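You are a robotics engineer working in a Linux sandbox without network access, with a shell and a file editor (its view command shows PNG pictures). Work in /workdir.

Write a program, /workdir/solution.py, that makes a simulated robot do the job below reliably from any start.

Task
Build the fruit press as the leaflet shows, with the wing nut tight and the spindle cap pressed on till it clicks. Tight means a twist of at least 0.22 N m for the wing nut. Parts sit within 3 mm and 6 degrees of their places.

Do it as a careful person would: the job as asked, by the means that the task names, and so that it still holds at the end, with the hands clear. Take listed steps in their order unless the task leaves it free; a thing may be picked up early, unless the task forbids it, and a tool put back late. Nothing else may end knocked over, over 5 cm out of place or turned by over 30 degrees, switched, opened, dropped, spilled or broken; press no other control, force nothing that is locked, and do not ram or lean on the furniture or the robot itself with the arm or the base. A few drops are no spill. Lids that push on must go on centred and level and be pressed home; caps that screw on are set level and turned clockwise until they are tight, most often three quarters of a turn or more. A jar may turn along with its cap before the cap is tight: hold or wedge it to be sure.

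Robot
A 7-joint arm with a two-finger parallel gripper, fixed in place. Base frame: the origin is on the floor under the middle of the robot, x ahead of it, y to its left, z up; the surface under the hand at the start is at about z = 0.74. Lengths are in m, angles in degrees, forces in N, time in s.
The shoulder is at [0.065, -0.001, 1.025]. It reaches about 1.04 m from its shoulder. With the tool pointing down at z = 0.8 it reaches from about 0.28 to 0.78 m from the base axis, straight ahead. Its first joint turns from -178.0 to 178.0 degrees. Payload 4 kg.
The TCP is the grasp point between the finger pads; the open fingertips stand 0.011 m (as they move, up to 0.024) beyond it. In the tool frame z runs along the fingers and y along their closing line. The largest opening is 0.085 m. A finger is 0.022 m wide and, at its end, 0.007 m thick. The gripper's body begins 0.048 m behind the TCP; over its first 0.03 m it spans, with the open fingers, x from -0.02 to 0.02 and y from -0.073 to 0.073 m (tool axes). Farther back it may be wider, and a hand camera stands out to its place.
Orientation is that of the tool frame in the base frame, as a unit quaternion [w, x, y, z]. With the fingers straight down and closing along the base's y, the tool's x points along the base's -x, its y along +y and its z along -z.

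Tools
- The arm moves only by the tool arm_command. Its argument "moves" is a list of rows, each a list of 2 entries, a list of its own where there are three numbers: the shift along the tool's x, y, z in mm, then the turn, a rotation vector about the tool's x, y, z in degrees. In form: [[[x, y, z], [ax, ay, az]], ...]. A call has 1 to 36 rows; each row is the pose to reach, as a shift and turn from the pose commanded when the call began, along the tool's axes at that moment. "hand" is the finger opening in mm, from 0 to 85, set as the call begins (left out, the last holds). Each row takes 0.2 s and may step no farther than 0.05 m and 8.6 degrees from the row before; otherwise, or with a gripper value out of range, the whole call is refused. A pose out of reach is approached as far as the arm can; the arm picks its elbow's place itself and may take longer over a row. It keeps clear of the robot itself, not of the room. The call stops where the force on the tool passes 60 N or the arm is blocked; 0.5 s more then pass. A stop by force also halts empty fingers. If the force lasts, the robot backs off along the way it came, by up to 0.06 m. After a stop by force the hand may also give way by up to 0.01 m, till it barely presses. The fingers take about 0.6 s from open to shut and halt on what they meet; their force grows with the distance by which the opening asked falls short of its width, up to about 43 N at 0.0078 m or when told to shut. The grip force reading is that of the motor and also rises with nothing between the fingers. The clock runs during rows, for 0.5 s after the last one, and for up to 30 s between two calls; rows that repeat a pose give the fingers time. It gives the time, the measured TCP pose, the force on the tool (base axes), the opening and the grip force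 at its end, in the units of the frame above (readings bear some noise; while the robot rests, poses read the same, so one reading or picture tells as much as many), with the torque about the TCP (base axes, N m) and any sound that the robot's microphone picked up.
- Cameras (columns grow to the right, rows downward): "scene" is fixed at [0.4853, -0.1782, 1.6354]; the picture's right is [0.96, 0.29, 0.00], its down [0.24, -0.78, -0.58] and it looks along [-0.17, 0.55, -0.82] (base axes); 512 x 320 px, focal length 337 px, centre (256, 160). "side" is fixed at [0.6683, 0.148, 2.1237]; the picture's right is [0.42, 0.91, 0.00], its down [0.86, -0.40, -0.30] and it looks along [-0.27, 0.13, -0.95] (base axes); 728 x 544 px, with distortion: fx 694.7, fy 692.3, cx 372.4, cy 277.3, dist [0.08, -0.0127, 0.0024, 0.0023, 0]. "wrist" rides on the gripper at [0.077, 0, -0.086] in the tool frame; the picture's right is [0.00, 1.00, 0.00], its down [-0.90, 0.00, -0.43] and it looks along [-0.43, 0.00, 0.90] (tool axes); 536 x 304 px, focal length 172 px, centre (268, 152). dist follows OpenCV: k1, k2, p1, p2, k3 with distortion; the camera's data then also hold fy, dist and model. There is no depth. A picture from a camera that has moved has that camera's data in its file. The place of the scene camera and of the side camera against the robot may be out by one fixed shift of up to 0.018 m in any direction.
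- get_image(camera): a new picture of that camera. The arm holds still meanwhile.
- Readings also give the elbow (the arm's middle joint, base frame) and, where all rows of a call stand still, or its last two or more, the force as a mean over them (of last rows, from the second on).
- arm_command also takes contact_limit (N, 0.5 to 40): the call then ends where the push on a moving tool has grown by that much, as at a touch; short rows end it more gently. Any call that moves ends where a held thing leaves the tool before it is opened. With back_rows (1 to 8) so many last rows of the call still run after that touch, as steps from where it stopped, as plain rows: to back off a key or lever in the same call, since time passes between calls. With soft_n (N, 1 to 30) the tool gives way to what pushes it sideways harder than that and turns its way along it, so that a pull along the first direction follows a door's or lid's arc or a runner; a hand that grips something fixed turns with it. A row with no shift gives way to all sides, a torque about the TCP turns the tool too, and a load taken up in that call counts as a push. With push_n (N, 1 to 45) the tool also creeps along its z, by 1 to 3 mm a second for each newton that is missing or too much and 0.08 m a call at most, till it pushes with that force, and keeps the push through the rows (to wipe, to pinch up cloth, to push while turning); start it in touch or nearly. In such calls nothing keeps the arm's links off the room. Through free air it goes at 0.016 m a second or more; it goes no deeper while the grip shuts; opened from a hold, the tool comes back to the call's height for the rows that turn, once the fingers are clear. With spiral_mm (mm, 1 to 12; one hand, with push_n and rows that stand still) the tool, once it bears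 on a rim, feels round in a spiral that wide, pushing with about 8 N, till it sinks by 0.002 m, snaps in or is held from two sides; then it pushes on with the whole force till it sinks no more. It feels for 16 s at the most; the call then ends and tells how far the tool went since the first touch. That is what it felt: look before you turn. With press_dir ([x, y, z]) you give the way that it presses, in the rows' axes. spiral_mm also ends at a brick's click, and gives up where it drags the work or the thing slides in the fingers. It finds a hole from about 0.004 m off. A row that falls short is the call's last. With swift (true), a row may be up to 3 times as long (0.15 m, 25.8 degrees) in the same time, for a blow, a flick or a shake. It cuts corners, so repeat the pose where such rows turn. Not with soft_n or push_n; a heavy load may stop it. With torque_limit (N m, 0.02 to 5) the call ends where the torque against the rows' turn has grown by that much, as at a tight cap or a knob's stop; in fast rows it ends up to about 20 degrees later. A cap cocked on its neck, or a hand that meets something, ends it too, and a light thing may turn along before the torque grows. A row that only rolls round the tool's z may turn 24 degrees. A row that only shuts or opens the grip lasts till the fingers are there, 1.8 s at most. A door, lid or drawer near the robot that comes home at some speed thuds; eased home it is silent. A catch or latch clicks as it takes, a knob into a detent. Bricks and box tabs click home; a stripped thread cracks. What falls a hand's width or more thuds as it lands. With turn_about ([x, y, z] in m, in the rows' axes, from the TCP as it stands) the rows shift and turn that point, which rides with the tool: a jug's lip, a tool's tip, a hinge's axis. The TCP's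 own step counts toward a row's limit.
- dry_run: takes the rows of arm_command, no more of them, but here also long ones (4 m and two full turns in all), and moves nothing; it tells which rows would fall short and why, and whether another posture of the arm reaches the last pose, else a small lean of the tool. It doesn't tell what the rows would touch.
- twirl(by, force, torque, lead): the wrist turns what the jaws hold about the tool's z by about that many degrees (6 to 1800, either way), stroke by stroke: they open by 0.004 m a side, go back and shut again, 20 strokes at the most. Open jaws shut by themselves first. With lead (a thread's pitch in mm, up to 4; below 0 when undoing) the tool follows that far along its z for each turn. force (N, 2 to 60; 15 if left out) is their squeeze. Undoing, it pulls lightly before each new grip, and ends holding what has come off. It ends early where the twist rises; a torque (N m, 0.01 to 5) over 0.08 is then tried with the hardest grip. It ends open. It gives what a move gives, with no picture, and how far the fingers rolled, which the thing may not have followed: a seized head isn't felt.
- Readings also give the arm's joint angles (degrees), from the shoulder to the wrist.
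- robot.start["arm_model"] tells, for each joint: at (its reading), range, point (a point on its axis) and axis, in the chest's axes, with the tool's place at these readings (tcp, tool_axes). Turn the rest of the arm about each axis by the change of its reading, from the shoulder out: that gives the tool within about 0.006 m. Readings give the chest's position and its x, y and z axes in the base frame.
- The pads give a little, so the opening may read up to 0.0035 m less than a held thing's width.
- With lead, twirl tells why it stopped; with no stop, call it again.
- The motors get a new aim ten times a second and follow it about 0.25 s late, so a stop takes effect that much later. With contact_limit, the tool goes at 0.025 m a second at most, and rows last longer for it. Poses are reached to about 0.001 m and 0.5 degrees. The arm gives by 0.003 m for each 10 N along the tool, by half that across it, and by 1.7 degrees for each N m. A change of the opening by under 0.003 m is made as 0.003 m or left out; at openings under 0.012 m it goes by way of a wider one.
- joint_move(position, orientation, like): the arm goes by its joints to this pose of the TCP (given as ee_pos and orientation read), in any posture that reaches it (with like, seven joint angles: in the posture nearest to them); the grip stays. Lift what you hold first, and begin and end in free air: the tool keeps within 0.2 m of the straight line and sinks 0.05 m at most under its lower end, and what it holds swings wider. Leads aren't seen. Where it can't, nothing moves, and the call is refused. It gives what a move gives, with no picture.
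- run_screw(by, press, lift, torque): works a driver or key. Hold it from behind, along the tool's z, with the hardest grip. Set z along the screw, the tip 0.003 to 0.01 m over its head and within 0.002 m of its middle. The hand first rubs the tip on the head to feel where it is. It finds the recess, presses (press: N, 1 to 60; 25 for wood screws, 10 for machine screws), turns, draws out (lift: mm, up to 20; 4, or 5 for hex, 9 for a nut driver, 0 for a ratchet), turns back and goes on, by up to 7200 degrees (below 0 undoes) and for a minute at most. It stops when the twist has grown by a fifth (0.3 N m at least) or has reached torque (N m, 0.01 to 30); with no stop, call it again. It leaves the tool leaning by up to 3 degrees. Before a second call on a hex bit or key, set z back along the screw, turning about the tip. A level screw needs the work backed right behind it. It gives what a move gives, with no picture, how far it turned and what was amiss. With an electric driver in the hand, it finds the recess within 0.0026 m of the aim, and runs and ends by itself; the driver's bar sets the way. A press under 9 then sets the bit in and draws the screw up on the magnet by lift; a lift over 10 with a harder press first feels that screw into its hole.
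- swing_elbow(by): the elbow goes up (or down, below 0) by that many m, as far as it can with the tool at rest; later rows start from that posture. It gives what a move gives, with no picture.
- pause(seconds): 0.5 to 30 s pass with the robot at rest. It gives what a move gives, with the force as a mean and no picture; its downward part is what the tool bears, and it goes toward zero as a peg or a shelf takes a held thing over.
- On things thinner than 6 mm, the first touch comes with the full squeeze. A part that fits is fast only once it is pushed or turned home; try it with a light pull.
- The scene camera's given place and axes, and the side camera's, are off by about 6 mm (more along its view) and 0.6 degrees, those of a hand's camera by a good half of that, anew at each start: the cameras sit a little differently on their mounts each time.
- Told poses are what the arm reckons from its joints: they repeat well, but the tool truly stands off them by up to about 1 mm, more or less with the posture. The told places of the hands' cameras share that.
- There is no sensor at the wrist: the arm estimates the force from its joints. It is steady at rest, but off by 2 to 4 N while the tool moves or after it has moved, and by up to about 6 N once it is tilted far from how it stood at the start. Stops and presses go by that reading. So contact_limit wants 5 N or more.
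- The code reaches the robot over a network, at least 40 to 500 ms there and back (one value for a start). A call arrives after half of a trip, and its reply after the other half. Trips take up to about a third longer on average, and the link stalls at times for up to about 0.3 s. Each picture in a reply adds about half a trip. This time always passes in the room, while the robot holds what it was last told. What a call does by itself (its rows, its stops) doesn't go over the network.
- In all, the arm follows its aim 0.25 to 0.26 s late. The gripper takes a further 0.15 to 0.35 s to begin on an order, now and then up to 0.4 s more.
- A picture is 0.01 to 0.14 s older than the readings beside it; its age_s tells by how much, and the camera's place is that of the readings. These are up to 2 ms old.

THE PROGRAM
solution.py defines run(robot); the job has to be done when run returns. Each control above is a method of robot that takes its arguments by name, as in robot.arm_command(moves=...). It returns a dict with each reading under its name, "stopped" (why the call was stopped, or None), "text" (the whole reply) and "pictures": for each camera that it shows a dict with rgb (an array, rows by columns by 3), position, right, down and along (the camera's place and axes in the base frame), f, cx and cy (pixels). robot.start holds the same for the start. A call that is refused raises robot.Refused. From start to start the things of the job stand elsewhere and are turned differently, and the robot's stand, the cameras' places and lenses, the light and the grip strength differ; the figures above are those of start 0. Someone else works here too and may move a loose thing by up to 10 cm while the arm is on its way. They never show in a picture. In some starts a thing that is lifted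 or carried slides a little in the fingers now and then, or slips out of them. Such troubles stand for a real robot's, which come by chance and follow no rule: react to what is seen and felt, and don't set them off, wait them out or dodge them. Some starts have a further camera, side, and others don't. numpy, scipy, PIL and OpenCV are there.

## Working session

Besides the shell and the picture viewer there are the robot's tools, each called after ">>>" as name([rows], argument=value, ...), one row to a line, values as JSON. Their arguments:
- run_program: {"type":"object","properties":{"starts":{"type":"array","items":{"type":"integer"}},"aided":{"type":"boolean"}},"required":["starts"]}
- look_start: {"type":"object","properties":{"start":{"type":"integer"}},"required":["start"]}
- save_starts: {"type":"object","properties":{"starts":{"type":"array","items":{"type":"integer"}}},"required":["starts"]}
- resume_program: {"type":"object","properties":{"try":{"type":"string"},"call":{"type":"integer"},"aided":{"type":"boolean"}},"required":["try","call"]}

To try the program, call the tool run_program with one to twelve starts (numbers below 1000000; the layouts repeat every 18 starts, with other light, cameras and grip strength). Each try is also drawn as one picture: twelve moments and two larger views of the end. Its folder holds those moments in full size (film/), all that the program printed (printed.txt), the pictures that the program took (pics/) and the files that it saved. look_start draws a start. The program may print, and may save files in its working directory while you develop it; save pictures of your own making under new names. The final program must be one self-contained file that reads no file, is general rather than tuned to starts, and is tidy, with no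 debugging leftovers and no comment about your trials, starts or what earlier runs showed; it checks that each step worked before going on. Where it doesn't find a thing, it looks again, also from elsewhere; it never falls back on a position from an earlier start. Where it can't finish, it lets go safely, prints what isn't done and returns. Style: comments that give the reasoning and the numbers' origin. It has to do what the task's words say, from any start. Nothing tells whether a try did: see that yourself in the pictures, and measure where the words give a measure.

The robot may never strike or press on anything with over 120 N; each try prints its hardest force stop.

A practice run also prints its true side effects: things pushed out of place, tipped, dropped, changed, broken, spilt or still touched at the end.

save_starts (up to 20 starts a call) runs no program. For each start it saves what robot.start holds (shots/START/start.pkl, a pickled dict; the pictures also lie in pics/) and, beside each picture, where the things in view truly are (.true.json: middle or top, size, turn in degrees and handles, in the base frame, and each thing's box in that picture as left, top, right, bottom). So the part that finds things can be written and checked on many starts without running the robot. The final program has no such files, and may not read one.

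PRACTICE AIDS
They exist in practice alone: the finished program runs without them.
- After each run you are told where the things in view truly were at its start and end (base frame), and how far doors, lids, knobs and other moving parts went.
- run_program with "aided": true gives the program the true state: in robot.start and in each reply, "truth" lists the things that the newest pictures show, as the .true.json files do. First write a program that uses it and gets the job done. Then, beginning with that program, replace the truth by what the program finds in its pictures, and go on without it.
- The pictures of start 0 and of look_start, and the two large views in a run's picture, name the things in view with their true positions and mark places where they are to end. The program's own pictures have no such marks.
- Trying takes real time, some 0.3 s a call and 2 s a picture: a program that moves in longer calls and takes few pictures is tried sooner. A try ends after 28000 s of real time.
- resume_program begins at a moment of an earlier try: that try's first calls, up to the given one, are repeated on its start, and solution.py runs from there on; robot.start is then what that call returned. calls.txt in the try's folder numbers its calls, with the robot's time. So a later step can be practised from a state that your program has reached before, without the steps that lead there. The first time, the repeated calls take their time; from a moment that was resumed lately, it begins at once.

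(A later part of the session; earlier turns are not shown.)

View /workdir/v/a.png

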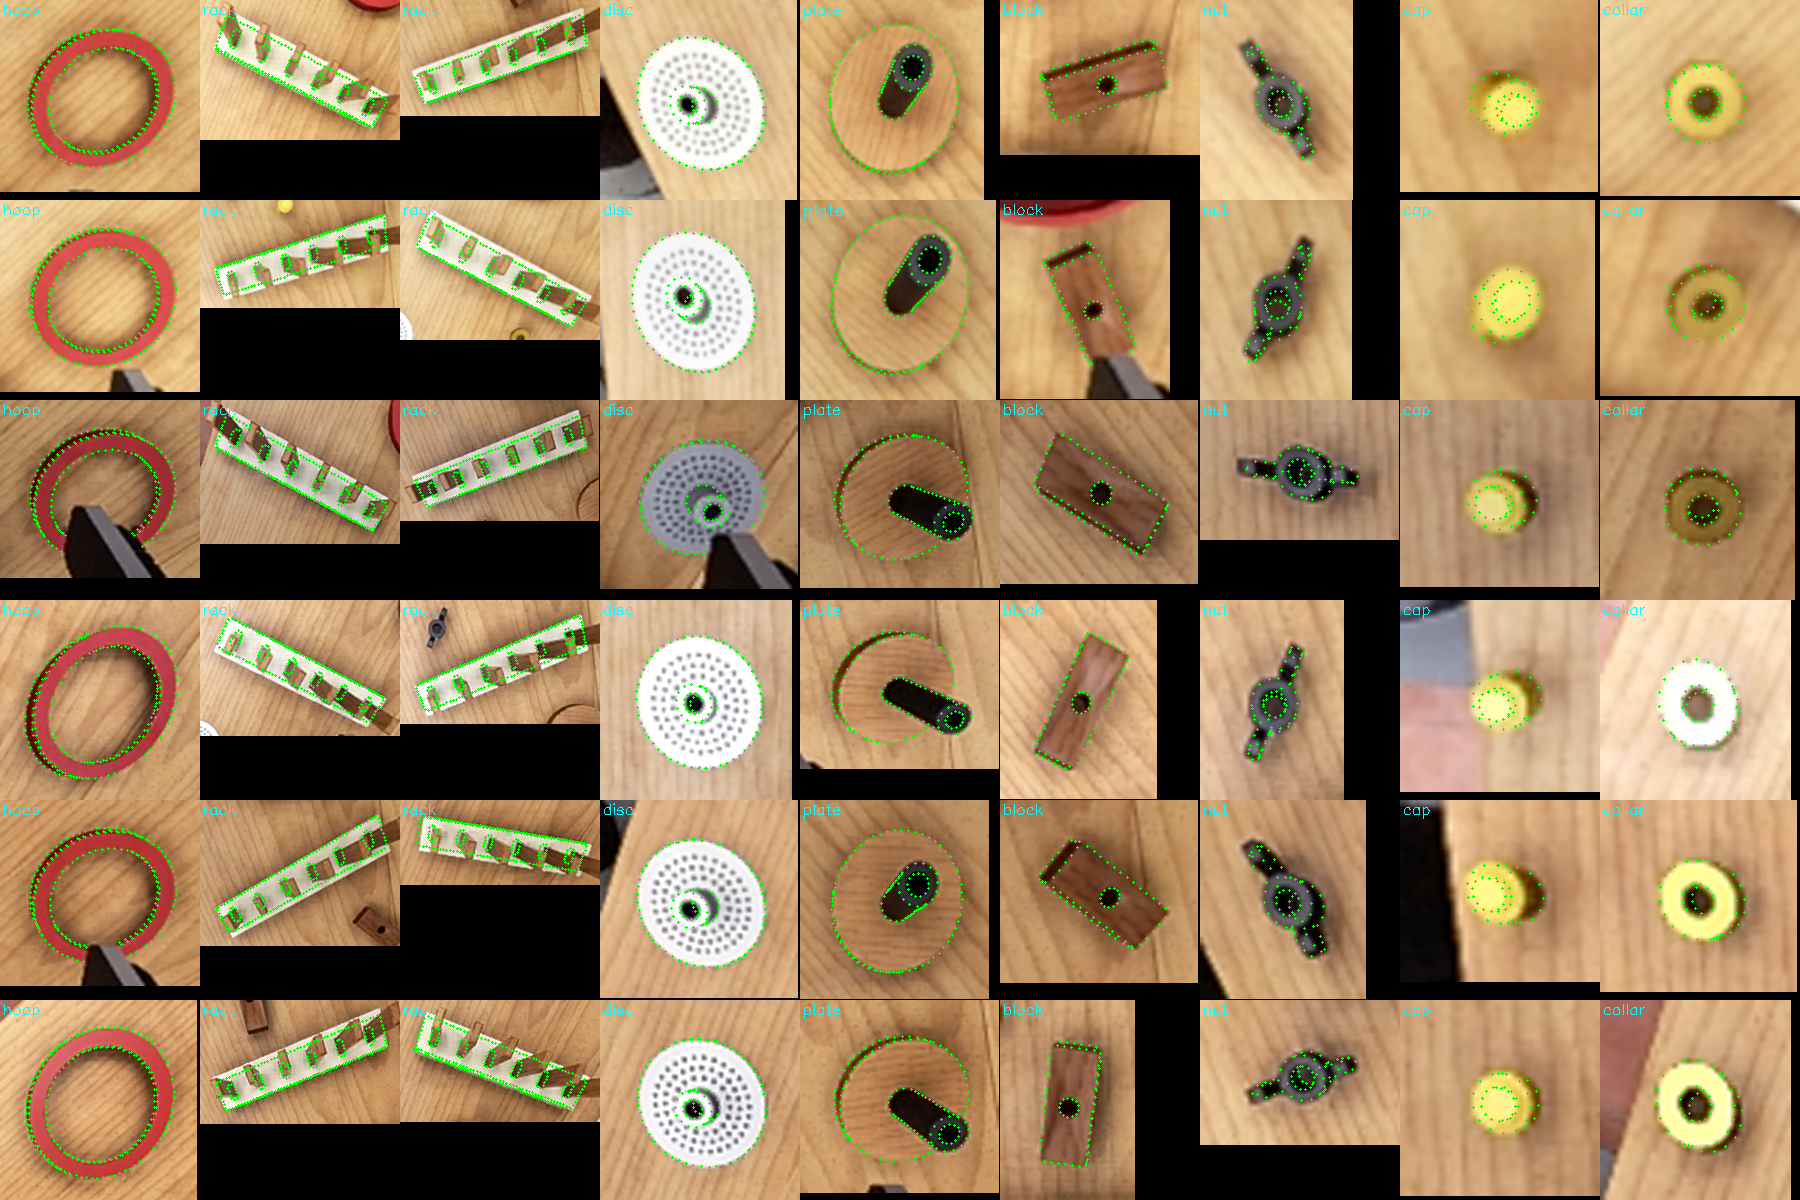

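```bash
cd /workdir && ls -la . src dev && cat src/p1_geometry.py src/p2_shapes.py
```

```text
.:
total 48
drwxr-xr-x  9 agent agent 4096 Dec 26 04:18 .
drwxr-xr-x 22 root  root  4096 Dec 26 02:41 ..
drwxr-xr-x  2 agent agent 4096 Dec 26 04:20 dev
drwxr-xr-x  2 agent agent 4096 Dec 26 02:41 pics
drwxr-xr-x 21 agent agent 4096 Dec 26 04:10 runs
drwxr-xr-x 24 agent agent 4096 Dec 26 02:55 shots
-rw-r--r--  1 agent agent 9053 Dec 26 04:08 solution.py
drwxr-xr-x  2 agent agent 4096 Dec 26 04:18 src
drwxr-xr-x  3 agent agent 4096 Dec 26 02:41 start0
drwxr-xr-x  2 agent agent 4096 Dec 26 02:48 v

dev:
total 124
drwxr-xr-x 2 agent agent 4096 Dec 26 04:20 .
drwxr-xr-x 9 agent agent 4096 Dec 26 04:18 ..
-rw-r--r-- 1 agent agent 4927 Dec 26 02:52 base.py
-rw-r--r-- 1 agent agent  248 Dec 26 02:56 cal0.npy
-rw-r--r-- 1 agent agent 1351 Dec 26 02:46 e1.py
-rw-r--r-- 1 agent agent 3068 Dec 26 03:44 e10.py
-rw-r--r-- 1 agent agent 2836 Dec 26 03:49 e11.py
-rw-r--r-- 1 agent agent 2969 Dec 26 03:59 e12.py
-rw-r--r-- 1 agent agent 1061 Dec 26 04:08 e13.py
-rw-r--r-- 1 agent agent 1513 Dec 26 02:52 e2.py
-rw-r--r-- 1 agent agent 2193 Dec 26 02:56 e3.py
-rw-r--r-- 1 agent agent 2092 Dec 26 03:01 e4.py
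-rw-r--r-- 1 agent agent  800 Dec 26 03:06 e5.py
-rw-r--r-- 1 agent agent 2356 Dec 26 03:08 e6.py
-rw-r--r-- 1 agent agent 1869 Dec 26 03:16 e7.py
-rw-r--r-- 1 agent agent 1884 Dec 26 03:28 e8.py
-rw-r--r-- 1 agent agent 2154 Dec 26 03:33 e9.py
-rw-r--r-- 1 agent agent 3065 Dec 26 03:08 hand.py
-rw-r--r-- 1 agent agent 2683 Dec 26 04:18 lib.py
-rw-r--r-- 1 agent agent 1451 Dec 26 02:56 m1.py
-rw-r--r-- 1 agent agent 1449 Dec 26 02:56 m1b.py
-rw-r--r-- 1 agent agent  980 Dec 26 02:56 m2.py
-rw-r--r-- 1 agent agent 1395 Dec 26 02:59 m3.py
-rw-r--r-- 1 agent agent 2567 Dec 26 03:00 m4.py
-rw-r--r-- 1 agent agent  808 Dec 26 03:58 m5.py
-rw-r--r-- 1 agent agent 2573 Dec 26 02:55 meas.py
-rw-r--r-- 1 agent agent  940 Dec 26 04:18 t1.py
-rw-r--r-- 1 agent agent 1387 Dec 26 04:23 t2.py
-rw-r--r-- 1 agent agent  636 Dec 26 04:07 v1.py
-rw-r--r-- 1 agent agent  715 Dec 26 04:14 v2.py

src:
total 44
drwxr-xr-x 2 agent agent  4096 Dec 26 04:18 .
drwxr-xr-x 9 agent agent  4096 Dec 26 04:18 ..
-rw-r--r-- 1 agent agent  8157 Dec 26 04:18 p1_geometry.py
-rw-r--r-- 1 agent agent  4158 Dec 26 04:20 p2_shapes.py
-rw-r--r-- 1 agent agent 16909 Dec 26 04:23 p3_vision.py
"""Builds the fruit press as its leaflet shows.

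Order of the leaflet: drain disc, six staves on the side away from the spout, the other six,
hoop, pressing plate, block (across the spout's direction), thrust collar, wing nut, cap.

Everything is found with the wrist camera.  A sweep over the bench finds the parts by colour and
shape; just before each grip and each insertion a close picture is matched to the parts' edges.
Grips and paths are chosen against a model of the hand, the arm's reach and all things seen.

Lengths are in m and angles in degrees.  Poses are 4 x 4 matrices in the base frame.
"""
import copy
import itertools

import cv2
import numpy as np
from numpy.linalg import inv, norm
from scipy.spatial.transform import Rotation

X, Y, Z = np.eye(3)


# ---------------------------------------------------------------------------------------- poses

def shift(x=0.0, y=0.0, z=0.0):
    T = np.eye(4)
    T[:3, 3] = x, y, z
    return T


def spin(axis, angle=1.0):
    T = np.eye(4)
    T[:3, :3] = cv2.Rodrigues(np.radians(angle) * np.asarray(axis, float))[0]
    return T


def about(point, T):
    """The motion T, made about a point instead of the origin."""
    return shift(*point) @ T @ shift(*-np.asarray(point))


def nudge(x):
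    """A small motion from three shifts and a rotation vector."""
    return shift(*x[:3]) @ spin(x[3:6])


def carry(T, points):
    return np.asarray(points) @ T[:3, :3].T + T[:3, 3]


def turn_between(A, B):
    """Rotation vector from pose A to pose B, in A's axes."""
    return Rotation.from_matrix(A[:3, :3].T @ B[:3, :3]).as_rotvec(degrees=True)


def apart(A, B):
    return norm(A[:3, 3] - B[:3, 3])


def wrap(angle, period=360):
    return (angle + period / 2) % period - period / 2


def bearing(v):
    return np.degrees(np.arctan2(v[1], v[0]))


def toward(angle):
    return np.array([np.cos(np.radians(angle)), np.sin(np.radians(angle)), 0.0])


def tilt_of(T):
    return np.degrees(np.arccos(np.clip(T[2, 2], -1, 1)))


def tipping(a, b):
    """The shortest rotation vector that takes the unit vector a to b."""
    axis = np.cross(a, b)
    return axis / max(norm(axis), 1e-12) * np.degrees(np.arctan2(norm(axis), a @ b))


def steps(low, high, step):
    """Middles of equal pieces, none longer than step, from low to high."""
    n = max(1, int(np.ceil((high - low) / step)))
    return low + (np.arange(n) + 0.5) * (high - low) / n


def ticks(low, high, step):
    """Evenly spaced values from low to high, both included, no more than step apart."""
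    return np.linspace(low, high, max(1, int(np.ceil(abs(high - low) / step - 1e-9))) + 1)


def grid(*axes):
    return np.stack(np.meshgrid(*axes, indexing="ij"), -1).reshape(-1, len(axes))


def circle(radius, z, step):
    a = steps(0, 2 * np.pi, min(0.5, step / max(radius, 1e-6)))
    return np.c_[radius * np.cos(a), radius * np.sin(a), np.full(len(a), z)]


# --------------------------------------------------------------------------------------- solids
# Things are lists of boxes and tubes.  The same solids give the edges to match in a picture,
# tell what hides what, and keep the hand off things.

class Solid:
    SKIN = 0.0003    # a solid must not hide its own edges, so rays meet it this much inside
    hollow = False   # a pocket or bore: only its mouth is seen, and it is in nothing's way

    def moved(self, T):
        other = copy.copy(self)
        other.at = T @ self.at
        other.back = inv(other.at)
        return other

    def distance(self, points):
        q = self.outside(carry(self.back, points))
        return norm(np.maximum(q, 0), axis=-1) + np.minimum(q.max(-1), 0)

    def hides(self, points, eye):
        start = carry(self.back, points)
        ray = carry(self.back, eye) - start
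        return self.crossed(start, np.where(abs(ray) < 1e-9, 1e-9, ray))

    def edges(self, eye, step):
        points, along = self.local_edges(carry(self.back, eye), step)
        return carry(self.at, points), along @ self.at[:3, :3].T

    def surface(self, step):
        return carry(self.at, self.local_surface(step))


class Box(Solid):
    def __init__(self, size, at, colour=None, hollow=False):
        self.half, self.colour, self.hollow = np.array(size) / 2, colour, hollow
        self.at, self.back, self.bound = at, inv(at), norm(self.half)

    def outside(self, p):
        return abs(p) - self.half

    def crossed(self, start, ray):
        half = self.half - self.SKIN
        a, b = (-half - start) / ray, (half - start) / ray
        return np.maximum(np.minimum(a, b).max(1), 0) < np.minimum(np.maximum(a, b).min(1), 1)

    def local_edges(self, eye, step):
        points, along = [], []
        for k, half in enumerate(self.half):
            axes = [[-h, h] for h in self.half]
            axes[k] = steps(-half + 0.0015, half - 0.0015, step)   # corners are blurred
            points.append(grid(*axes))
            along.append(np.tile(np.eye(3)[k], (len(points[-1]), 1)))
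        points, along = np.vstack(points), np.vstack(along)
        keep = (points[:, 2] == self.half[2]) | (not self.hollow)
        return points[keep], along[keep]

    def local_surface(self, step):
        p = grid(*[ticks(-h, h, step) for h in self.half])
        return p[(abs(p) > self.half - 1e-9).any(1)]


class Tube(Solid):
    """A cylinder along z, with or without a bore."""

    def __init__(self, radius, low, high, colour=None, bore=0.0, hollow=False, at=shift()):
        self.radius, self.bore, self.half = radius, bore, (high - low) / 2
        self.colour, self.hollow, self.bound = colour, hollow, np.hypot(radius, self.half)
        self.at = at @ shift(z=(low + high) / 2)
        self.back = inv(self.at)

    def outside(self, p):
        r = np.hypot(p[..., 0], p[..., 1])
        side = np.maximum(r - self.radius, self.bore - r) if self.bore else r - self.radius
        return np.stack([side, abs(p[..., 2]) - self.half], -1)

    def crossed(self, start, ray):
        def within(radius):
            a = (ray[:, :2] ** 2).sum(1)
            middle = -(start[:, :2] * ray[:, :2]).sum(1) / a
            half = np.sqrt(np.maximum(middle ** 2 - ((start[:, :2] ** 2).sum(1) - radius ** 2) / a, 0))
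            return middle - half, middle + half

        ends = (np.array([[-1], [1]]) * (self.half - self.SKIN) - start[:, 2]) / ray[:, 2]
        enter, leave = within(self.radius - self.SKIN)
        enter = np.maximum(np.maximum(enter, ends.min(0)), 0)
        leave = np.minimum(np.minimum(leave, ends.max(0)), 1)
        open_from, open_to = within(self.bore + self.SKIN if self.bore else 0)
        return (enter < leave) & ((enter < open_from) | (leave > open_to))

    def local_edges(self, eye, step):
        rims = [(self.radius, self.half)]
        if not self.hollow:
            rims += [(self.radius, -self.half)] + [(self.bore, s * self.half) for s in (1, -1) if self.bore]
        points = np.vstack([circle(r, z, step) for r, z in rims])
        along = np.cross(Z, points)
        along /= norm(along, axis=1)[:, None]
        if not self.hollow and norm(eye[:2]) > self.radius and self.half > 0.003:
            # the two lines where the side turns away from the eye
            opening = np.degrees(np.arccos(self.radius / norm(eye[:2])))
            heights = steps(-self.half + 0.0015, self.half - 0.0015, step)[:, None] * Z
            for side in (1, -1):
                points = np.vstack([points, self.radius * toward(bearing(eye) + side * opening) + heights])
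                along = np.vstack([along, np.tile(Z, (len(heights), 1))])
        return points, along

    def local_surface(self, step):
        rings = [(r, z) for r in ticks(self.bore, self.radius, step) for z in (-self.half, self.half)]
        rings += [(self.radius, z) for z in ticks(-self.half, self.half, step)[1:-1]]
        return np.vstack([circle(r, z, step) for r, z in rings])


def placed(shape, T):
    return [solid.moved(T) for solid in shape]


def hidden(points, eye, solids):
    out = np.zeros(len(points), bool)
    for solid in solids:
        if not solid.hollow and len(points):
            out |= solid.hides(points, eye)
    return out


# ------------------------------------------------------------------------------ the press's kit
# Sizes were measured in close pictures and by touch.  Each thing's origin is the middle of its
# underside, with z up when it stands as it does in the press.

BENCH = 0.74
SLOT_CIRCLE, SLOT_MOUTH, SLOT_FLOOR = 0.058, 0.056, 0.042
SPINDLE_TOP = 0.215
STAVE = np.array([0.010, 0.022, 0.095])   # x is its thickness, which is radial in the press
RACK_PITCH, RACK_FLOOR, RACK_TOP = 0.044, 0.006, 0.020

# Places of the staves in the stand's frame, whose -y is the spout.  The leaflet begins with
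# the first six.
SLOTS = [spin(Z, 30 * k) @ shift(SLOT_CIRCLE, 0, SLOT_FLOOR) for k in range(12)]
POCKETS = [shift((k - 2.5) * RACK_PITCH, 0, RACK_FLOOR) for k in range(6)]


def socket(seat):
    """The hole for a stave: 14 mm deep, with 0.5 mm of play all round."""
    return Box((0.011, 0.023, 0.014), seat @ shift(z=0.007), hollow=True)


SHAPES = {
    "stand": [Tube(0.092, 0.030, 0.060, "red", bore=0.0885),
              Tube(0.0885, 0.030, 0.040, "red"),
              Tube(0.070, 0.040, SLOT_MOUTH, "red", bore=0.048),
              Box((0.024, 0.028, 0.012), shift(0, -0.106, 0.044), "red"),
              Tube(0.005, 0.040, SPINDLE_TOP)] + [socket(s) for s in SLOTS],
    "rack": [Box((0.262, 0.044, RACK_TOP), shift(z=RACK_TOP / 2), "pale")] + [socket(p) for p in POCKETS],
    "stave": [Box(STAVE, shift(z=STAVE[2] / 2), "wood")],
    "disc": [Tube(0.045, 0, 0.003, "pale"), Tube(0.012, 0.003, 0.024, "pale", bore=0.0065)],
    "hoop": [Tube(0.069, 0, 0.013, "red", bore=0.065), Tube(0.069, 0.013, 0.017, "red", bore=0.053)],
    "plate": [Tube(0.050, 0, 0.015), Tube(0.012, 0.015, 0.085, "black", bore=0.0065)],
    "block": [Box((0.080, 0.032, 0.020), shift(z=0.010), "wood"), Tube(0.0065, 0, 0.020, hollow=True)],
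    "collar": [Tube(0.016, 0, 0.010, "brass", bore=0.0065)],
    "nut": [Tube(0.012, 0, 0.014, "black", bore=0.006)]
    + [Box((0.016, 0.006, 0.014), spin(Z, a) @ shift(0.0185, 0, 0.0135) @ spin(Y, -30), "black") for a in (0, 180)],
    "cap": [Tube(0.0105, 0, 0.0135, "yellow"), Tube(0.006, 0.0135, 0.018, "yellow")],
}


# ------------------------------------------------------------------------------------- the hand

def fingertip(gap):
    """How far the tips stand beyond the TCP.  The fingers swing on links 57 mm long, which
    gives the stated 11 mm when open and 24 mm when shut."""
    return np.sqrt(0.0571 ** 2 - (gap / 2 - 0.0055) ** 2) - 0.0328


def hand_shape(gap):
    """The gripper, its camera and the wrist in the tool frame, as seen in the fixed cameras."""
    def box(x, y, z):
        return Box([b - a for a, b in (x, y, z)], shift(*[(a + b) / 2 for a, b in (x, y, z)]))

    def link(a, b, width):
        run = np.subtract(b, a)
        at = shift(0, *np.add(a, b) / 2) @ spin(X, np.degrees(np.arctan2(run[1], run[0])))
        return Box((width, norm(run) + 0.008, 0.012), at)

    y, tip = gap / 2, fingertip(gap)
    swing = np.radians(40.4) - np.arcsin((y - 0.0055) / 0.0571)
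    knee = 0.0306 + 0.0317 * np.cos(swing - 0.12), -0.0838 + 0.0317 * np.sin(swing - 0.12)
    finger = [box((-0.011, 0.011), (y, y + 0.007), (tip - 0.0375, tip)),
              box((-0.0065, 0.0065), (y + 0.007, y + 0.013), (tip - 0.0375, tip - 0.006)),
              link((y + 0.0072, tip - 0.0445), (y + 0.0251, tip - 0.051), 0.027),
              link((0.0127, -0.0773), (y + 0.0072, tip - 0.0445), 0.039),
              link((y + 0.0251, tip - 0.051), knee, 0.027),
              link((0.0306, -0.0838), knee, 0.027)]
    body = [box((-0.02, 0.02), (-0.02, 0.02), (-0.078, -0.048)),
            box((-0.03, 0.03), (-0.0375, 0.0375), (-0.096, -0.078)),
            Tube(0.0375, -0.140, -0.096), Tube(0.047, -0.355, -0.140),
            box((-0.054, -0.033), (-0.017, 0.017), (-0.125, -0.085)),
            box((0.0375, 0.079), (-0.045, 0.045), (-0.178, -0.128)),
            box((0.0675, 0.0975), (-0.022, 0.022), (-0.128, -0.083))]
    return finger + placed(finger, spin(Z, 180)) + body


def hand_in_view(gap):
    """What of the hand its own camera sees: the fingers and the palm."""
    return hand_shape(gap)[:14]
```

```bash
cd /workdir && cat src/p3_vision.py dev/lib.py dev/t2.py
```

```text
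# --------------------------------------------------------------------------------------- vision

def ramp(v, zero, one):
    return np.clip((v - zero) / (one - zero), 0, 1)


def colour_maps(rgb):
    """How much each pixel looks like each material, from 0 to 1.

    Light and colour cast vary, so colours are log ratios against the bench's wood.  The limits
    lie midway between what the materials and the bench show.
    """
    log = np.log(cv2.GaussianBlur(rgb.astype(np.float32), (0, 0), 0.6) + 8)
    tones = np.stack([log[..., 0] - log[..., 1], log[..., 1] - log[..., 2], log[..., 1]], -1)
    orange = (abs(tones - (0.29, 0.6, 5.0)) < (0.17, 0.3, 0.8)).all(-1)
    bench = np.median(tones[orange], 0) if orange.sum() > 3000 else (0.29, 0.45, 5.0)
    red, yellow, light = np.moveaxis(tones - bench, -1, 0)
    maps = {
        "red": ramp(red - yellow, 0.55, 0.85) * ramp(red, 0.3, 0.45) * ramp(light, -2.6, -2.2),
        "black": ramp(light, -0.5, -0.9) * ramp(red + yellow, 0.15, -0.15),
        "wood": ramp(red, 0.08, 0.2) * ramp(red, 0.8, 0.6) * ramp(yellow, -0.28, -0.15) * ramp(light, -0.05, -0.35),
        "pale": ramp(red + yellow, -0.22, -0.38) * ramp(red, -0.08, -0.16) * ramp(light, -0.8, -0.5),
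        "yellow": ramp(yellow - 2 * red, 0.25, 0.5) * ramp(yellow, -0.05, 0.15),
        "bench": ramp(np.hypot(red, 0.7 * yellow), 0.24, 0.14) * ramp(light, -1.0, -0.6),
    }
    maps["brass"] = np.maximum(maps["yellow"], ramp(red, -0.12, -0.2) * ramp(light, 0.15, 0.35))   # it may gleam
    return {name: m.astype(np.float32) for name, m in maps.items()}


def sample(image, uv, method=cv2.INTER_LINEAR):
    """The image's values at any array of pixel positions; 0 outside it."""
    flat = uv.reshape(-1, 2).astype(np.float32)
    rows = np.pad(flat, ((0, -len(flat) % 1024), (0, 0))).reshape(-1, 1024, 2)
    values = cv2.remap(image, rows, None, method)
    return values.reshape(-1, *image.shape[2:])[:len(flat)].reshape(uv.shape[:-1] + image.shape[2:])


class View:
    """One picture of the wrist camera, with where the camera and the hand were."""

    def __init__(self, picture, tool, gap, mount):
        self.rgb, self.tool, self.gap = np.asarray(picture["rgb"]), tool, gap
        self.told = shift(*picture["position"])
        axes = np.array([picture[k] for k in ("right", "down", "along")], float).T
        self.told[:3, :3] = Rotation.from_matrix(axes).as_matrix()
        self.focal = np.array([picture["f"], picture.get("fy", picture["f"])])
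        self.centre = np.array([picture["cx"], picture["cy"]]) - 0.5   # told from the pixel's corner
        self.linear = ((self.rgb / 255.0) ** 2.2).astype(np.float32)   # edges blur evenly in linear light
        self.colours, self.kept = colour_maps(self.rgb), {}
        self.hand = placed(hand_in_view(gap), tool)
        self.remount(mount)
        self.clear = np.ones(self.rgb.shape[:2], np.float32)
        for solid in self.hand:
            corners = np.clip(self.project(solid.surface(1.0)), -2000, 2000).astype(np.int32)
            cv2.fillConvexPoly(self.clear, cv2.convexHull(corners), 0)
        self.clear = cv2.erode(self.clear, np.ones((9, 9)), borderValue=0)

    def remount(self, mount):
        """mount: how the camera really sits against where it is told to be."""
        self.pose = self.told @ nudge(mount)
        self.eye = self.pose[:3, 3]

    def project(self, points):
        q = (points - self.eye) @ self.pose[:3, :3]
        return self.focal * q[..., :2] / np.maximum(q[..., 2:], 1e-3) + self.centre

    def rays(self, uv):
        return np.c_[(uv - self.centre) / self.focal, np.ones(len(uv))] @ self.pose[:3, :3].T

    def probe_map(self, colour):
        """Per pixel: likeness to the colour, likeness to the bench, and not being the hand."""
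        if colour not in self.kept:
            self.kept[colour] = np.dstack([self.colours[colour], self.colours["bench"], self.clear]) * self.clear[..., None]
        return self.kept[colour]

    def slopes(self):
        """Per pixel, the products xx, xy and yy of the colours' relative slopes."""
        if "slopes" not in self.kept:
            log = np.log(cv2.GaussianBlur(self.linear, (0, 0), 0.8) + 0.01)
            dy, dx = np.gradient(log, axis=(0, 1))
            self.kept["slopes"] = np.dstack([(a * b).mean(2) for a, b in ((dx, dx), (dx, dy), (dy, dy))])
        return self.kept["slopes"]

    def edges(self, solids, around):
        """Points on the solids' edges that this picture shows, and the edges' directions."""
        step = max(0.002, 2.5 * norm(solids[0].at[:3, 3] - self.eye) / self.focal[0])   # some 2.5 px
        points, along = (np.vstack(a) for a in zip(*[s.edges(self.eye, step) for s in solids]))
        uv = self.project(points)
        keep = ((uv > 6) & (uv < np.array(self.rgb.shape[1::-1]) - 7)).all(1)
        keep &= norm(self.project(points + 0.001 * along) - uv, axis=1) > 0.1   # not seen end-on
        keep[keep] = ~hidden(points[keep], self.eye, solids + around + self.hand)
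        return points[keep], along[keep]

    def across(self, points, along):
        uv = self.project(points)
        run = self.project(points + 1e-4 * along) - uv
        return uv, run[:, ::-1] * (-1, 1) / norm(run, axis=1)[:, None]

    def contrast(self, uv, normal, offsets):
        """Relative change of colour over 1.5 px along the normals, at offsets 0.5 px apart."""
        line = np.arange(offsets[0] - 0.75, offsets[-1] + 1, 0.5)[:, None] * normal[:, None] + uv[:, None]
        side = normal[:, None, ::-1] * (-0.6, 0.6)
        profile = sum(sample(self.linear, line + s * side, cv2.INTER_CUBIC) for s in (-1, 1)) / 2
        return norm(profile[:, 3:] - profile[:, :-3], axis=2), norm(profile, axis=2)

    def snap(self, points, along, span):
        """For each edge point, the clearest edge of the picture within span px across it."""
        uv, normal = self.across(points, along)
        offsets = np.arange(-span - 0.5, span + 0.75, 0.5)
        change, level = self.contrast(uv, normal, offsets)
        before, here, after = change[:, :-2], change[:, 1:-1], change[:, 2:]
        strength = here / (np.maximum(level[:, 1:-4], level[:, 4:-1]) + 0.01) * (here >= before) * (here > after)
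        best = (strength * np.exp(-0.5 * (offsets[1:-1] / span) ** 2)).argmax(1)
        a, b, c, strength = (m[np.arange(len(uv)), best] for m in (before, here, after, strength))
        offset = offsets[1:-1][best] + np.clip(0.25 * (a - c) / np.minimum(a - 2 * b + c, -1e-9), -0.5, 0.5)
        # wood grain and noise stay under a contrast of 0.1
        return uv + offset[:, None] * normal, normal, ramp(strength, 0.06, 0.25)


def solve(misses, x, spread, scale):
    """A few steps of robust least squares.  misses(x) gives px errors and their weights; spread
    is how far each unknown is believed to lie from 0, and scale the error that counts as large."""
    for _ in range(3):
        error, weight = misses(x)
        slope = np.stack([(misses(x + 0.01 * d)[0] - error) / 0.01 for d in np.diag(spread) if d.any()], 1)
        weight = weight / (1 + (error / scale) ** 2) / 0.5 ** 2    # an edge point is good to 0.5 px
        free = spread > 0
        normal = slope.T @ (slope * weight[:, None]) + np.eye(free.sum())
        x = x.copy()
        x[free] -= spread[free] * np.linalg.solve(normal, slope.T @ (weight * error) + x[free] / spread[free])
    error, weight = misses(x)
    return x, np.mean((weight > 0.3) & (abs(error) < 0.7))


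def fit(views, shape, T, spread, around=(), pivot=None, spans=(3, 2, 1.5)):
    """Moves a thing from the pose T till its edges lie on the pictures' edges.

    spread tells how far it may be off along and about the axes of the frame pivot.
    Gives the pose and the share of its visible edges that were matched.
    """
    pivot = shift(*T[:3, 3]) if pivot is None else pivot
    local, spread, x, share = inv(pivot) @ T, np.array(spread, float), np.zeros(6), 0.0
    for span in spans:
        now = pivot @ nudge(x) @ local
        matches = []
        for view in views:
            points, along = view.edges(placed(shape, now), list(around))
            if len(points) > 5:
                matches.append((view, carry(inv(now), points), *view.snap(points, along, span)))
        if not matches:
            return T, 0.0

        def misses(x):
            pose = pivot @ nudge(x) @ local
            error = [((v.project(carry(pose, p)) - uv) * n).sum(1) for v, p, uv, n, _ in matches]
            return np.concatenate(error), np.concatenate([m[4] for m in matches])

        x, share = solve(misses, x, spread, span / 4)
    return pivot @ nudge(x) @ local, share


def align(views, shape, T, offsets, around=()):
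    """Of the motions in offsets (made about the thing's origin, along the base axes), the one
    that lays the most edge points on edges.  It brings a thing close enough for fit()."""
    origin, score = T[:3, 3], np.zeros(len(offsets))
    for view in views:
        points, along = view.edges(placed(shape, T), list(around))
        if len(points) > 5:
            points, along = (a[::1 + len(a) // 150] for a in (points, along))
            normal = view.across(points, along)[1]
            tried = (points - origin) @ offsets[:, :3, :3].transpose(0, 2, 1) + origin + offsets[:, None, :3, 3]
            slopes = sample(view.slopes(), view.project(tried))
            energy = (slopes * np.c_[normal[:, 0] ** 2, 2 * normal.prod(1), normal[:, 1] ** 2]).sum(-1)
            strength = np.sqrt(np.maximum(energy, 0))
            score += (strength / (strength + 0.12)).sum(1)
    return about(origin, offsets[score.argmax()]) @ T


def nearby(reach, step, turn=0.0, turn_step=3.0):
    """Motions on the bench: every shift up to reach with every turn up to turn."""
    xy = grid(*[ticks(-reach, reach, step)] * 2)
    out = []
    for angle in ticks(-turn, turn, turn_step) if turn else [0]:
        out.append(np.tile(spin(Z, angle), (len(xy), 1, 1)))
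        out[-1][:, :2, 3] = xy
    return np.vstack(out)


ON_BENCH = (0.004, 0.004, 0, 0, 0, 4)   # the freedom of a thing that stands on the bench
STAND_MARKS = [socket(s) for s in SLOTS] + [Tube(r, 0.04, SLOT_MOUTH, hollow=True) for r in (0.048, 0.070)]
SPINDLE_END = Tube(0.005, 0.19, SPINDLE_TOP)


def calibrate(views, T):
    """Finds how the camera sits on its mount, and the stand's pose, from views all round it."""
    stand = SHAPES["stand"]
    # At first every view places the stand for itself, as they disagree by the mount's error.
    poses = [align([v], STAND_MARKS, T, nearby(0.012, 0.0015, 6), placed(stand, T)) for v in views]
    poses = [fit([v], STAND_MARKS, P, (0.004,) * 3 + (0, 0, 4), placed(stand, P))[0] for v, P in zip(views, poses)]
    # The mount is stated to be off by some 3 mm and 0.35 degrees.
    spread, x = np.array([0.003] * 3 + [0.4] * 3 + [0.01, 0.01, 0.0003, 0.05, 0.05, 5]), np.zeros(12)
    for stage, (span, scale) in enumerate(((2, 5), (2, 1), (3, 1), (3, 0.7), (2, 0.5), (1.5, 0.4))):
        # The spindle's end is much nearer than the slots, which tells a shift from a turn.
        marks, matches = STAND_MARKS + [SPINDLE_END] * (stage > 1), []
        for view, pose in zip(views, poses):
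            points, along = view.edges(placed(marks, pose), placed(stand, pose))
            if len(points) > 5:
                matches.append((view, carry(inv(pose), points), *view.snap(points, along, span)))

        def misses(x):
            error = []
            for view, points, uv, normal, _ in matches:
                view.remount(x[:6])
                error.append(((view.project(carry(T @ nudge(x[6:]), points)) - uv) * normal).sum(1))
            return np.concatenate(error), np.concatenate([m[4] for m in matches])

        x, share = solve(misses, x, spread, scale)
        poses = [T @ nudge(x[6:])] * len(views)
    return x[:6], poses[0], share


def spot(views, name, places, lie, count):
    """The likeliest poses of a thing among places on the bench, by its colour alone.
    lie is how it rests there."""
    solids = [s for s in placed(SHAPES[name], lie) if s.colour]
    colour, size = solids[0].colour, max(s.bound + norm(s.at[:2, 3]) for s in solids)
    inside = np.vstack([s.surface(max(0.003, size / 12)) for s in solids])
    inside = inside[~hidden(inside, 10 * Z, solids)]
    level, step = np.median(inside[:, 2]), max(0.003, size / 14)
    beside = grid(*[ticks(-size - 0.02, size + 0.02, step)] * 2, [level])
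    depth = np.min([s.distance(beside + dz * Z) for s in solids for dz in ticks(-level, 0.01, 0.005)], 0)
    beside = beside[(depth > 0.005) & (depth < 0.007 + step)]
    inside, beside = (p[np.random.default_rng(0).permutation(len(p))[:60]] for p in (inside, beside))

    def score(places, angle, n):
        total, weights = np.zeros(len(places)), np.zeros(len(places))
        for view in views:
            on, off = (sample(view.probe_map(colour), view.project(carry(spin(Z, angle), p[:n]) + places[:, None])).mean(1)
                       for p in (inside, beside))
            sight = view.eye - places
            weight = ramp(on[:, 2], 0.5, 0.9) * (sight[:, 2] / norm(sight, axis=1)) ** 4   # steep views hide least
            on, off = on / (on[:, 2:] + 1e-6), off / (off[:, 2:] + 1e-6)
            total += weight * (on[:, 0] * (0.6 + 0.4 * off[:, 1]) - 0.7 * off[:, 0])
            weights += weight
        return total / (weights + 0.03)

    # A few probes at every place first, then all of them where those look promising.
    is_round = all(isinstance(s, Tube) and s.at[2, 2] ** 2 > 0.99 for s in solids) or name == "stand"
    turns = np.array([0.0]) if is_round else steps(0, 360 if tilt_of(lie) > 1 else 180, np.degrees(0.007 / size))
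    if not is_round:
        core = np.max([sample(cv2.blur(v.colours[colour], (5, 5)), v.project(places + level * Z)) for v in views], 0)
        places = places[core > 0.15]
    if not len(places):
        return []
    rough = np.max([score(places, a, 12) for a in turns[::3]], 0)
    places = places[np.argsort(-rough)[:1000]]
    scores = np.array([score(places, a, 60) for a in turns])
    angles, scores, found = turns[scores.argmax(0)], scores.max(0), []
    while len(found) < count and scores.max() > 0.1:
        best = scores.argmax()
        found.append(shift(*places[best]) @ spin(Z, angles[best]) @ lie)
        scores[norm(places - places[best], axis=1) < 0.01 + 0.6 * norm(inside[:, :2], axis=1).max()] = 0
    return found


def likeness(views, shape, T, around=()):
    """How well a thing's outline holds its colour in and leaves it out beside, up to 1."""
    solids = placed(shape, T)
    coloured, plain = [s for s in solids if s.colour], [s for s in solids if not s.colour and not s.hollow]
    skin, tally = np.vstack([s.surface(0.01) for s in coloured]), np.zeros((2, 3))
    for view in views:
        uv = view.project(skin)
        low, high = np.maximum(uv.min(0) - 8, 0), np.minimum(uv.max(0) + 8, view.rgb.shape[1::-1])
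        if (high - low < 10).any():
            continue
        axes = [np.arange(a, b, 1 + (high - low).max() // 90) for a, b in zip(low, high)]
        uv, size = grid(*axes), [len(a) for a in axes]
        rays = view.rays(uv)
        ends = view.eye + rays / norm(rays, axis=1)[:, None] * (norm(skin - view.eye, axis=1).max() + 0.001)
        mask = hidden(ends, view.eye, coloured).reshape(size).astype(np.uint8)
        inside = cv2.erode(mask, np.ones((2, 2))).ravel() > 0
        beside = (cv2.dilate(mask, np.ones((9, 9))) > cv2.dilate(mask, np.ones((3, 3)))).ravel()
        middles = view.eye + rays / norm(rays, axis=1)[:, None] * norm(skin - view.eye, axis=1).mean()
        values = sample(view.probe_map(coloured[0].colour), uv)
        values[hidden(middles, view.eye, list(around) + plain[:name_is_stand(shape)])] = 0
        tally += values[inside].sum(0), values[beside].sum(0)
    (on, _, seen), (off, bench, near) = tally
    return on / (seen + 10) * (0.7 + 0.3 * bench / (near + 10)) - off / (near + 10)


def name_is_stand(shape):
    return int(shape is SHAPES["stand"])


def settle(views, name, T, around=(), reach=0.006):
    """Refines the rough pose of a thing on the bench.  Gives the pose and a score: the mean of
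    how well its edges and its colours match."""
    shape = SHAPES[name]
    turn = 15 if name == "stand" else 6 if name == "rack" else 12 if name in ("block", "nut") or tilt_of(T) > 1 else 0
    T = align(views, shape, T, nearby(reach, reach / 4, turn, turn / 5 if turn else 1), around)
    T, share = fit(views, shape, T, ON_BENCH[:5] + (4 * bool(turn),), around)
    if name == "stand":   # its slots repeat; the spout tells which way round it is
        spout = [shape[3]]
        T = max((T @ spin(Z, 30 * k) for k in range(12)),
                key=lambda P: likeness(views, spout, P, placed(shape[:3], P) + list(around)))
    return T, (share + likeness(views, shape, T, around)) / 2


import sys,glob,json,time,pickle,os
import numpy as np, cv2
for f in sorted(glob.glob('/workdir/src/p[0-9]*.py')): exec(compile(open(f).read(),f,'exec'),globals())
np.set_printoptions(suppress=True,linewidth=200,precision=4)
CAM_IN_TOOL=None
def loadview(f,mount=np.zeros(6),gap=0.085):
    p=json.load(open(f[:-4]+'.json')); p['rgb']=cv2.imread(f)[...,::-1].copy()
    C=shift(*p['position']); C[:3,:3]=Rotation.from_matrix(np.array([p['right'],p['down'],p['along']]).T).as_matrix()
    M=shift(0.077,0,-0.086); a=np.radians(25.6); M[:3,:3]=np.array([[0,1,0],[-np.cos(a),0,-np.sin(a)],[-np.sin(a),0,np.cos(a)]]).T
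    v=View(p,C@inv(M),gap,mount); v.name=f; return v
def truth(k):
    out={}
    for cam in('side','scene','wrist'):
        for t in json.load(open('/workdir/shots/%d/pics/000_%s.true.json'%(k%18,cam)))['things']:
            n={'press stand':'stand','drain disc':'disc','pressing plate':'plate','basket hoop':'hoop','pressing block':'block','thrust collar':'collar','oak stave':'stave'}[t['name']]
            T=shift(t['centre'][0],t['centre'][1],t['foot_top_z'][0])@spin(Z,t['yaw']+(90 if n=='stave' else 0))
            if n=='stand': T=T@shift(0,0.013,0)
            if not any(apart(T,o)<0.005 for o in out.setdefault(n,[])): out[n].append(T)
    return out
def draw(v,P,k=4,pad=12,col=(0,255,0),gamma=0.8,P2=None):
    uv=v.project(P); x0,y0=np.maximum(uv.min(0)-pad,0).astype(int); x1,y1=(uv.max(0)+pad).astype(int)
    im=cv2.resize((255*(v.rgb[y0:y1,x0:x1,::-1]/255.)**gamma).astype(np.uint8),None,fx=k,fy=k,interpolation=cv2.INTER_CUBIC)
    for u,w in (uv-[x0,y0]+.5)*k-.5: cv2.circle(im,(int(round(u)),int(round(w))),1,col,-1)
    if P2 is not None:
        for u,w in (v.project(P2)-[x0,y0]+.5)*k-.5: cv2.circle(im,(int(round(u)),int(round(w))),1,(255,0,0),-1)
    return im
def drawfit(v,shape,T,around=(),size=400,text=''):
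    P=v.edges(placed(shape,T),list(around))[0]
    if len(P)<2: return np.zeros((size,size,3),np.uint8)
    uv=v.project(P); k=size/((uv.max(0)-uv.min(0)).max()+24)
    im=draw(v,P,k); cv2.putText(im,text,(2,14),0,0.5,(255,255,0),1); return im
def sheet(ims,cols,size=400,name='a'):
    out=[]
    for im in ims:
        s=size/max(im.shape[:2])
        if abs(s-1)>0.02: im=cv2.resize(im,None,fx=s,fy=s,interpolation=cv2.INTER_AREA if s<1 else cv2.INTER_CUBIC)
        o=np.zeros((size,size,3),np.uint8); im=im[:size,:size]; o[:im.shape[0],:im.shape[1]]=im; out.append(o)
    while len(out)%cols: out.append(np.zeros_like(out[0]))
    cv2.imwrite('/workdir/v/%s.png'%name,np.vstack([np.hstack(out[i:i+cols]) for i in range(0,len(out),cols)]))
def wrist(run): return sorted(glob.glob('/workdir/runs/%s/pics/*_wrist.png'%run))
from lib import *
G=grid(ticks(-0.3,1.0,0.004),ticks(-0.3,1.1,0.004),[BENCH]); r=norm(G[:,:2],axis=1); a=bearing(G.T); G=G[(r>0.3)&(r<1.0)&(a>-15)&(a<115)]
ims=[]
for k in map(int,sys.argv[1:]):
    vs=[loadview(f) for f in wrist('015_start%d'%k)[1:]]; tr=truth(k)
    t=time.time(); m,T,sh=calibrate([vs[i] for i in (1,2,3,5,6,7,8)],tr['stand'][0]@shift(0.004,-0.004)@spin(Z,3)); print(k,np.round(m*[1e3,1e3,1e3,1,1,1],2),round(sh,2),round(time.time()-t,1))
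    vs=vs[:5]
    for v in vs: v.remount(m)
    around=[]
    for n in ('stand','hoop','rack','disc','plate','block','nut','cap','collar'):
        t=time.time(); fs=spot(vs,n,G,shift(),4); t1=time.time()-t
        fs=sorted([settle(vs,n,P,around) for P in fs],key=lambda f:-f[1])
        print('  ',n.ljust(7),round(t1,1),round(time.time()-t,1),[(round(float(s),2),np.round(P[:2,3],3).tolist(),round(bearing(P[:,0])))for P,s in fs[:3]], (np.round(1e3*(fs[0][0][:2,3]-tr[n][0][:2,3]),1).tolist(),round(bearing(tr[n][0][:,0]))) if n in tr and fs else '')
        for P,s in fs[:1+(n=='rack')]:
            if n not in('cap',): around+=[x for x in placed(SHAPES[n],P) if not x.hollow]
            if n=='rack': around+=[x for p in POCKETS for x in placed(SHAPES['stave'],P@p)]
            if n!='stand': v=min(vs,key=lambda v:norm(v.project(P[:3,3])-[268,90])); ims.append(drawfit(v,SHAPES[n],P,size=200,text=n))
sheet(ims,9,200)
```

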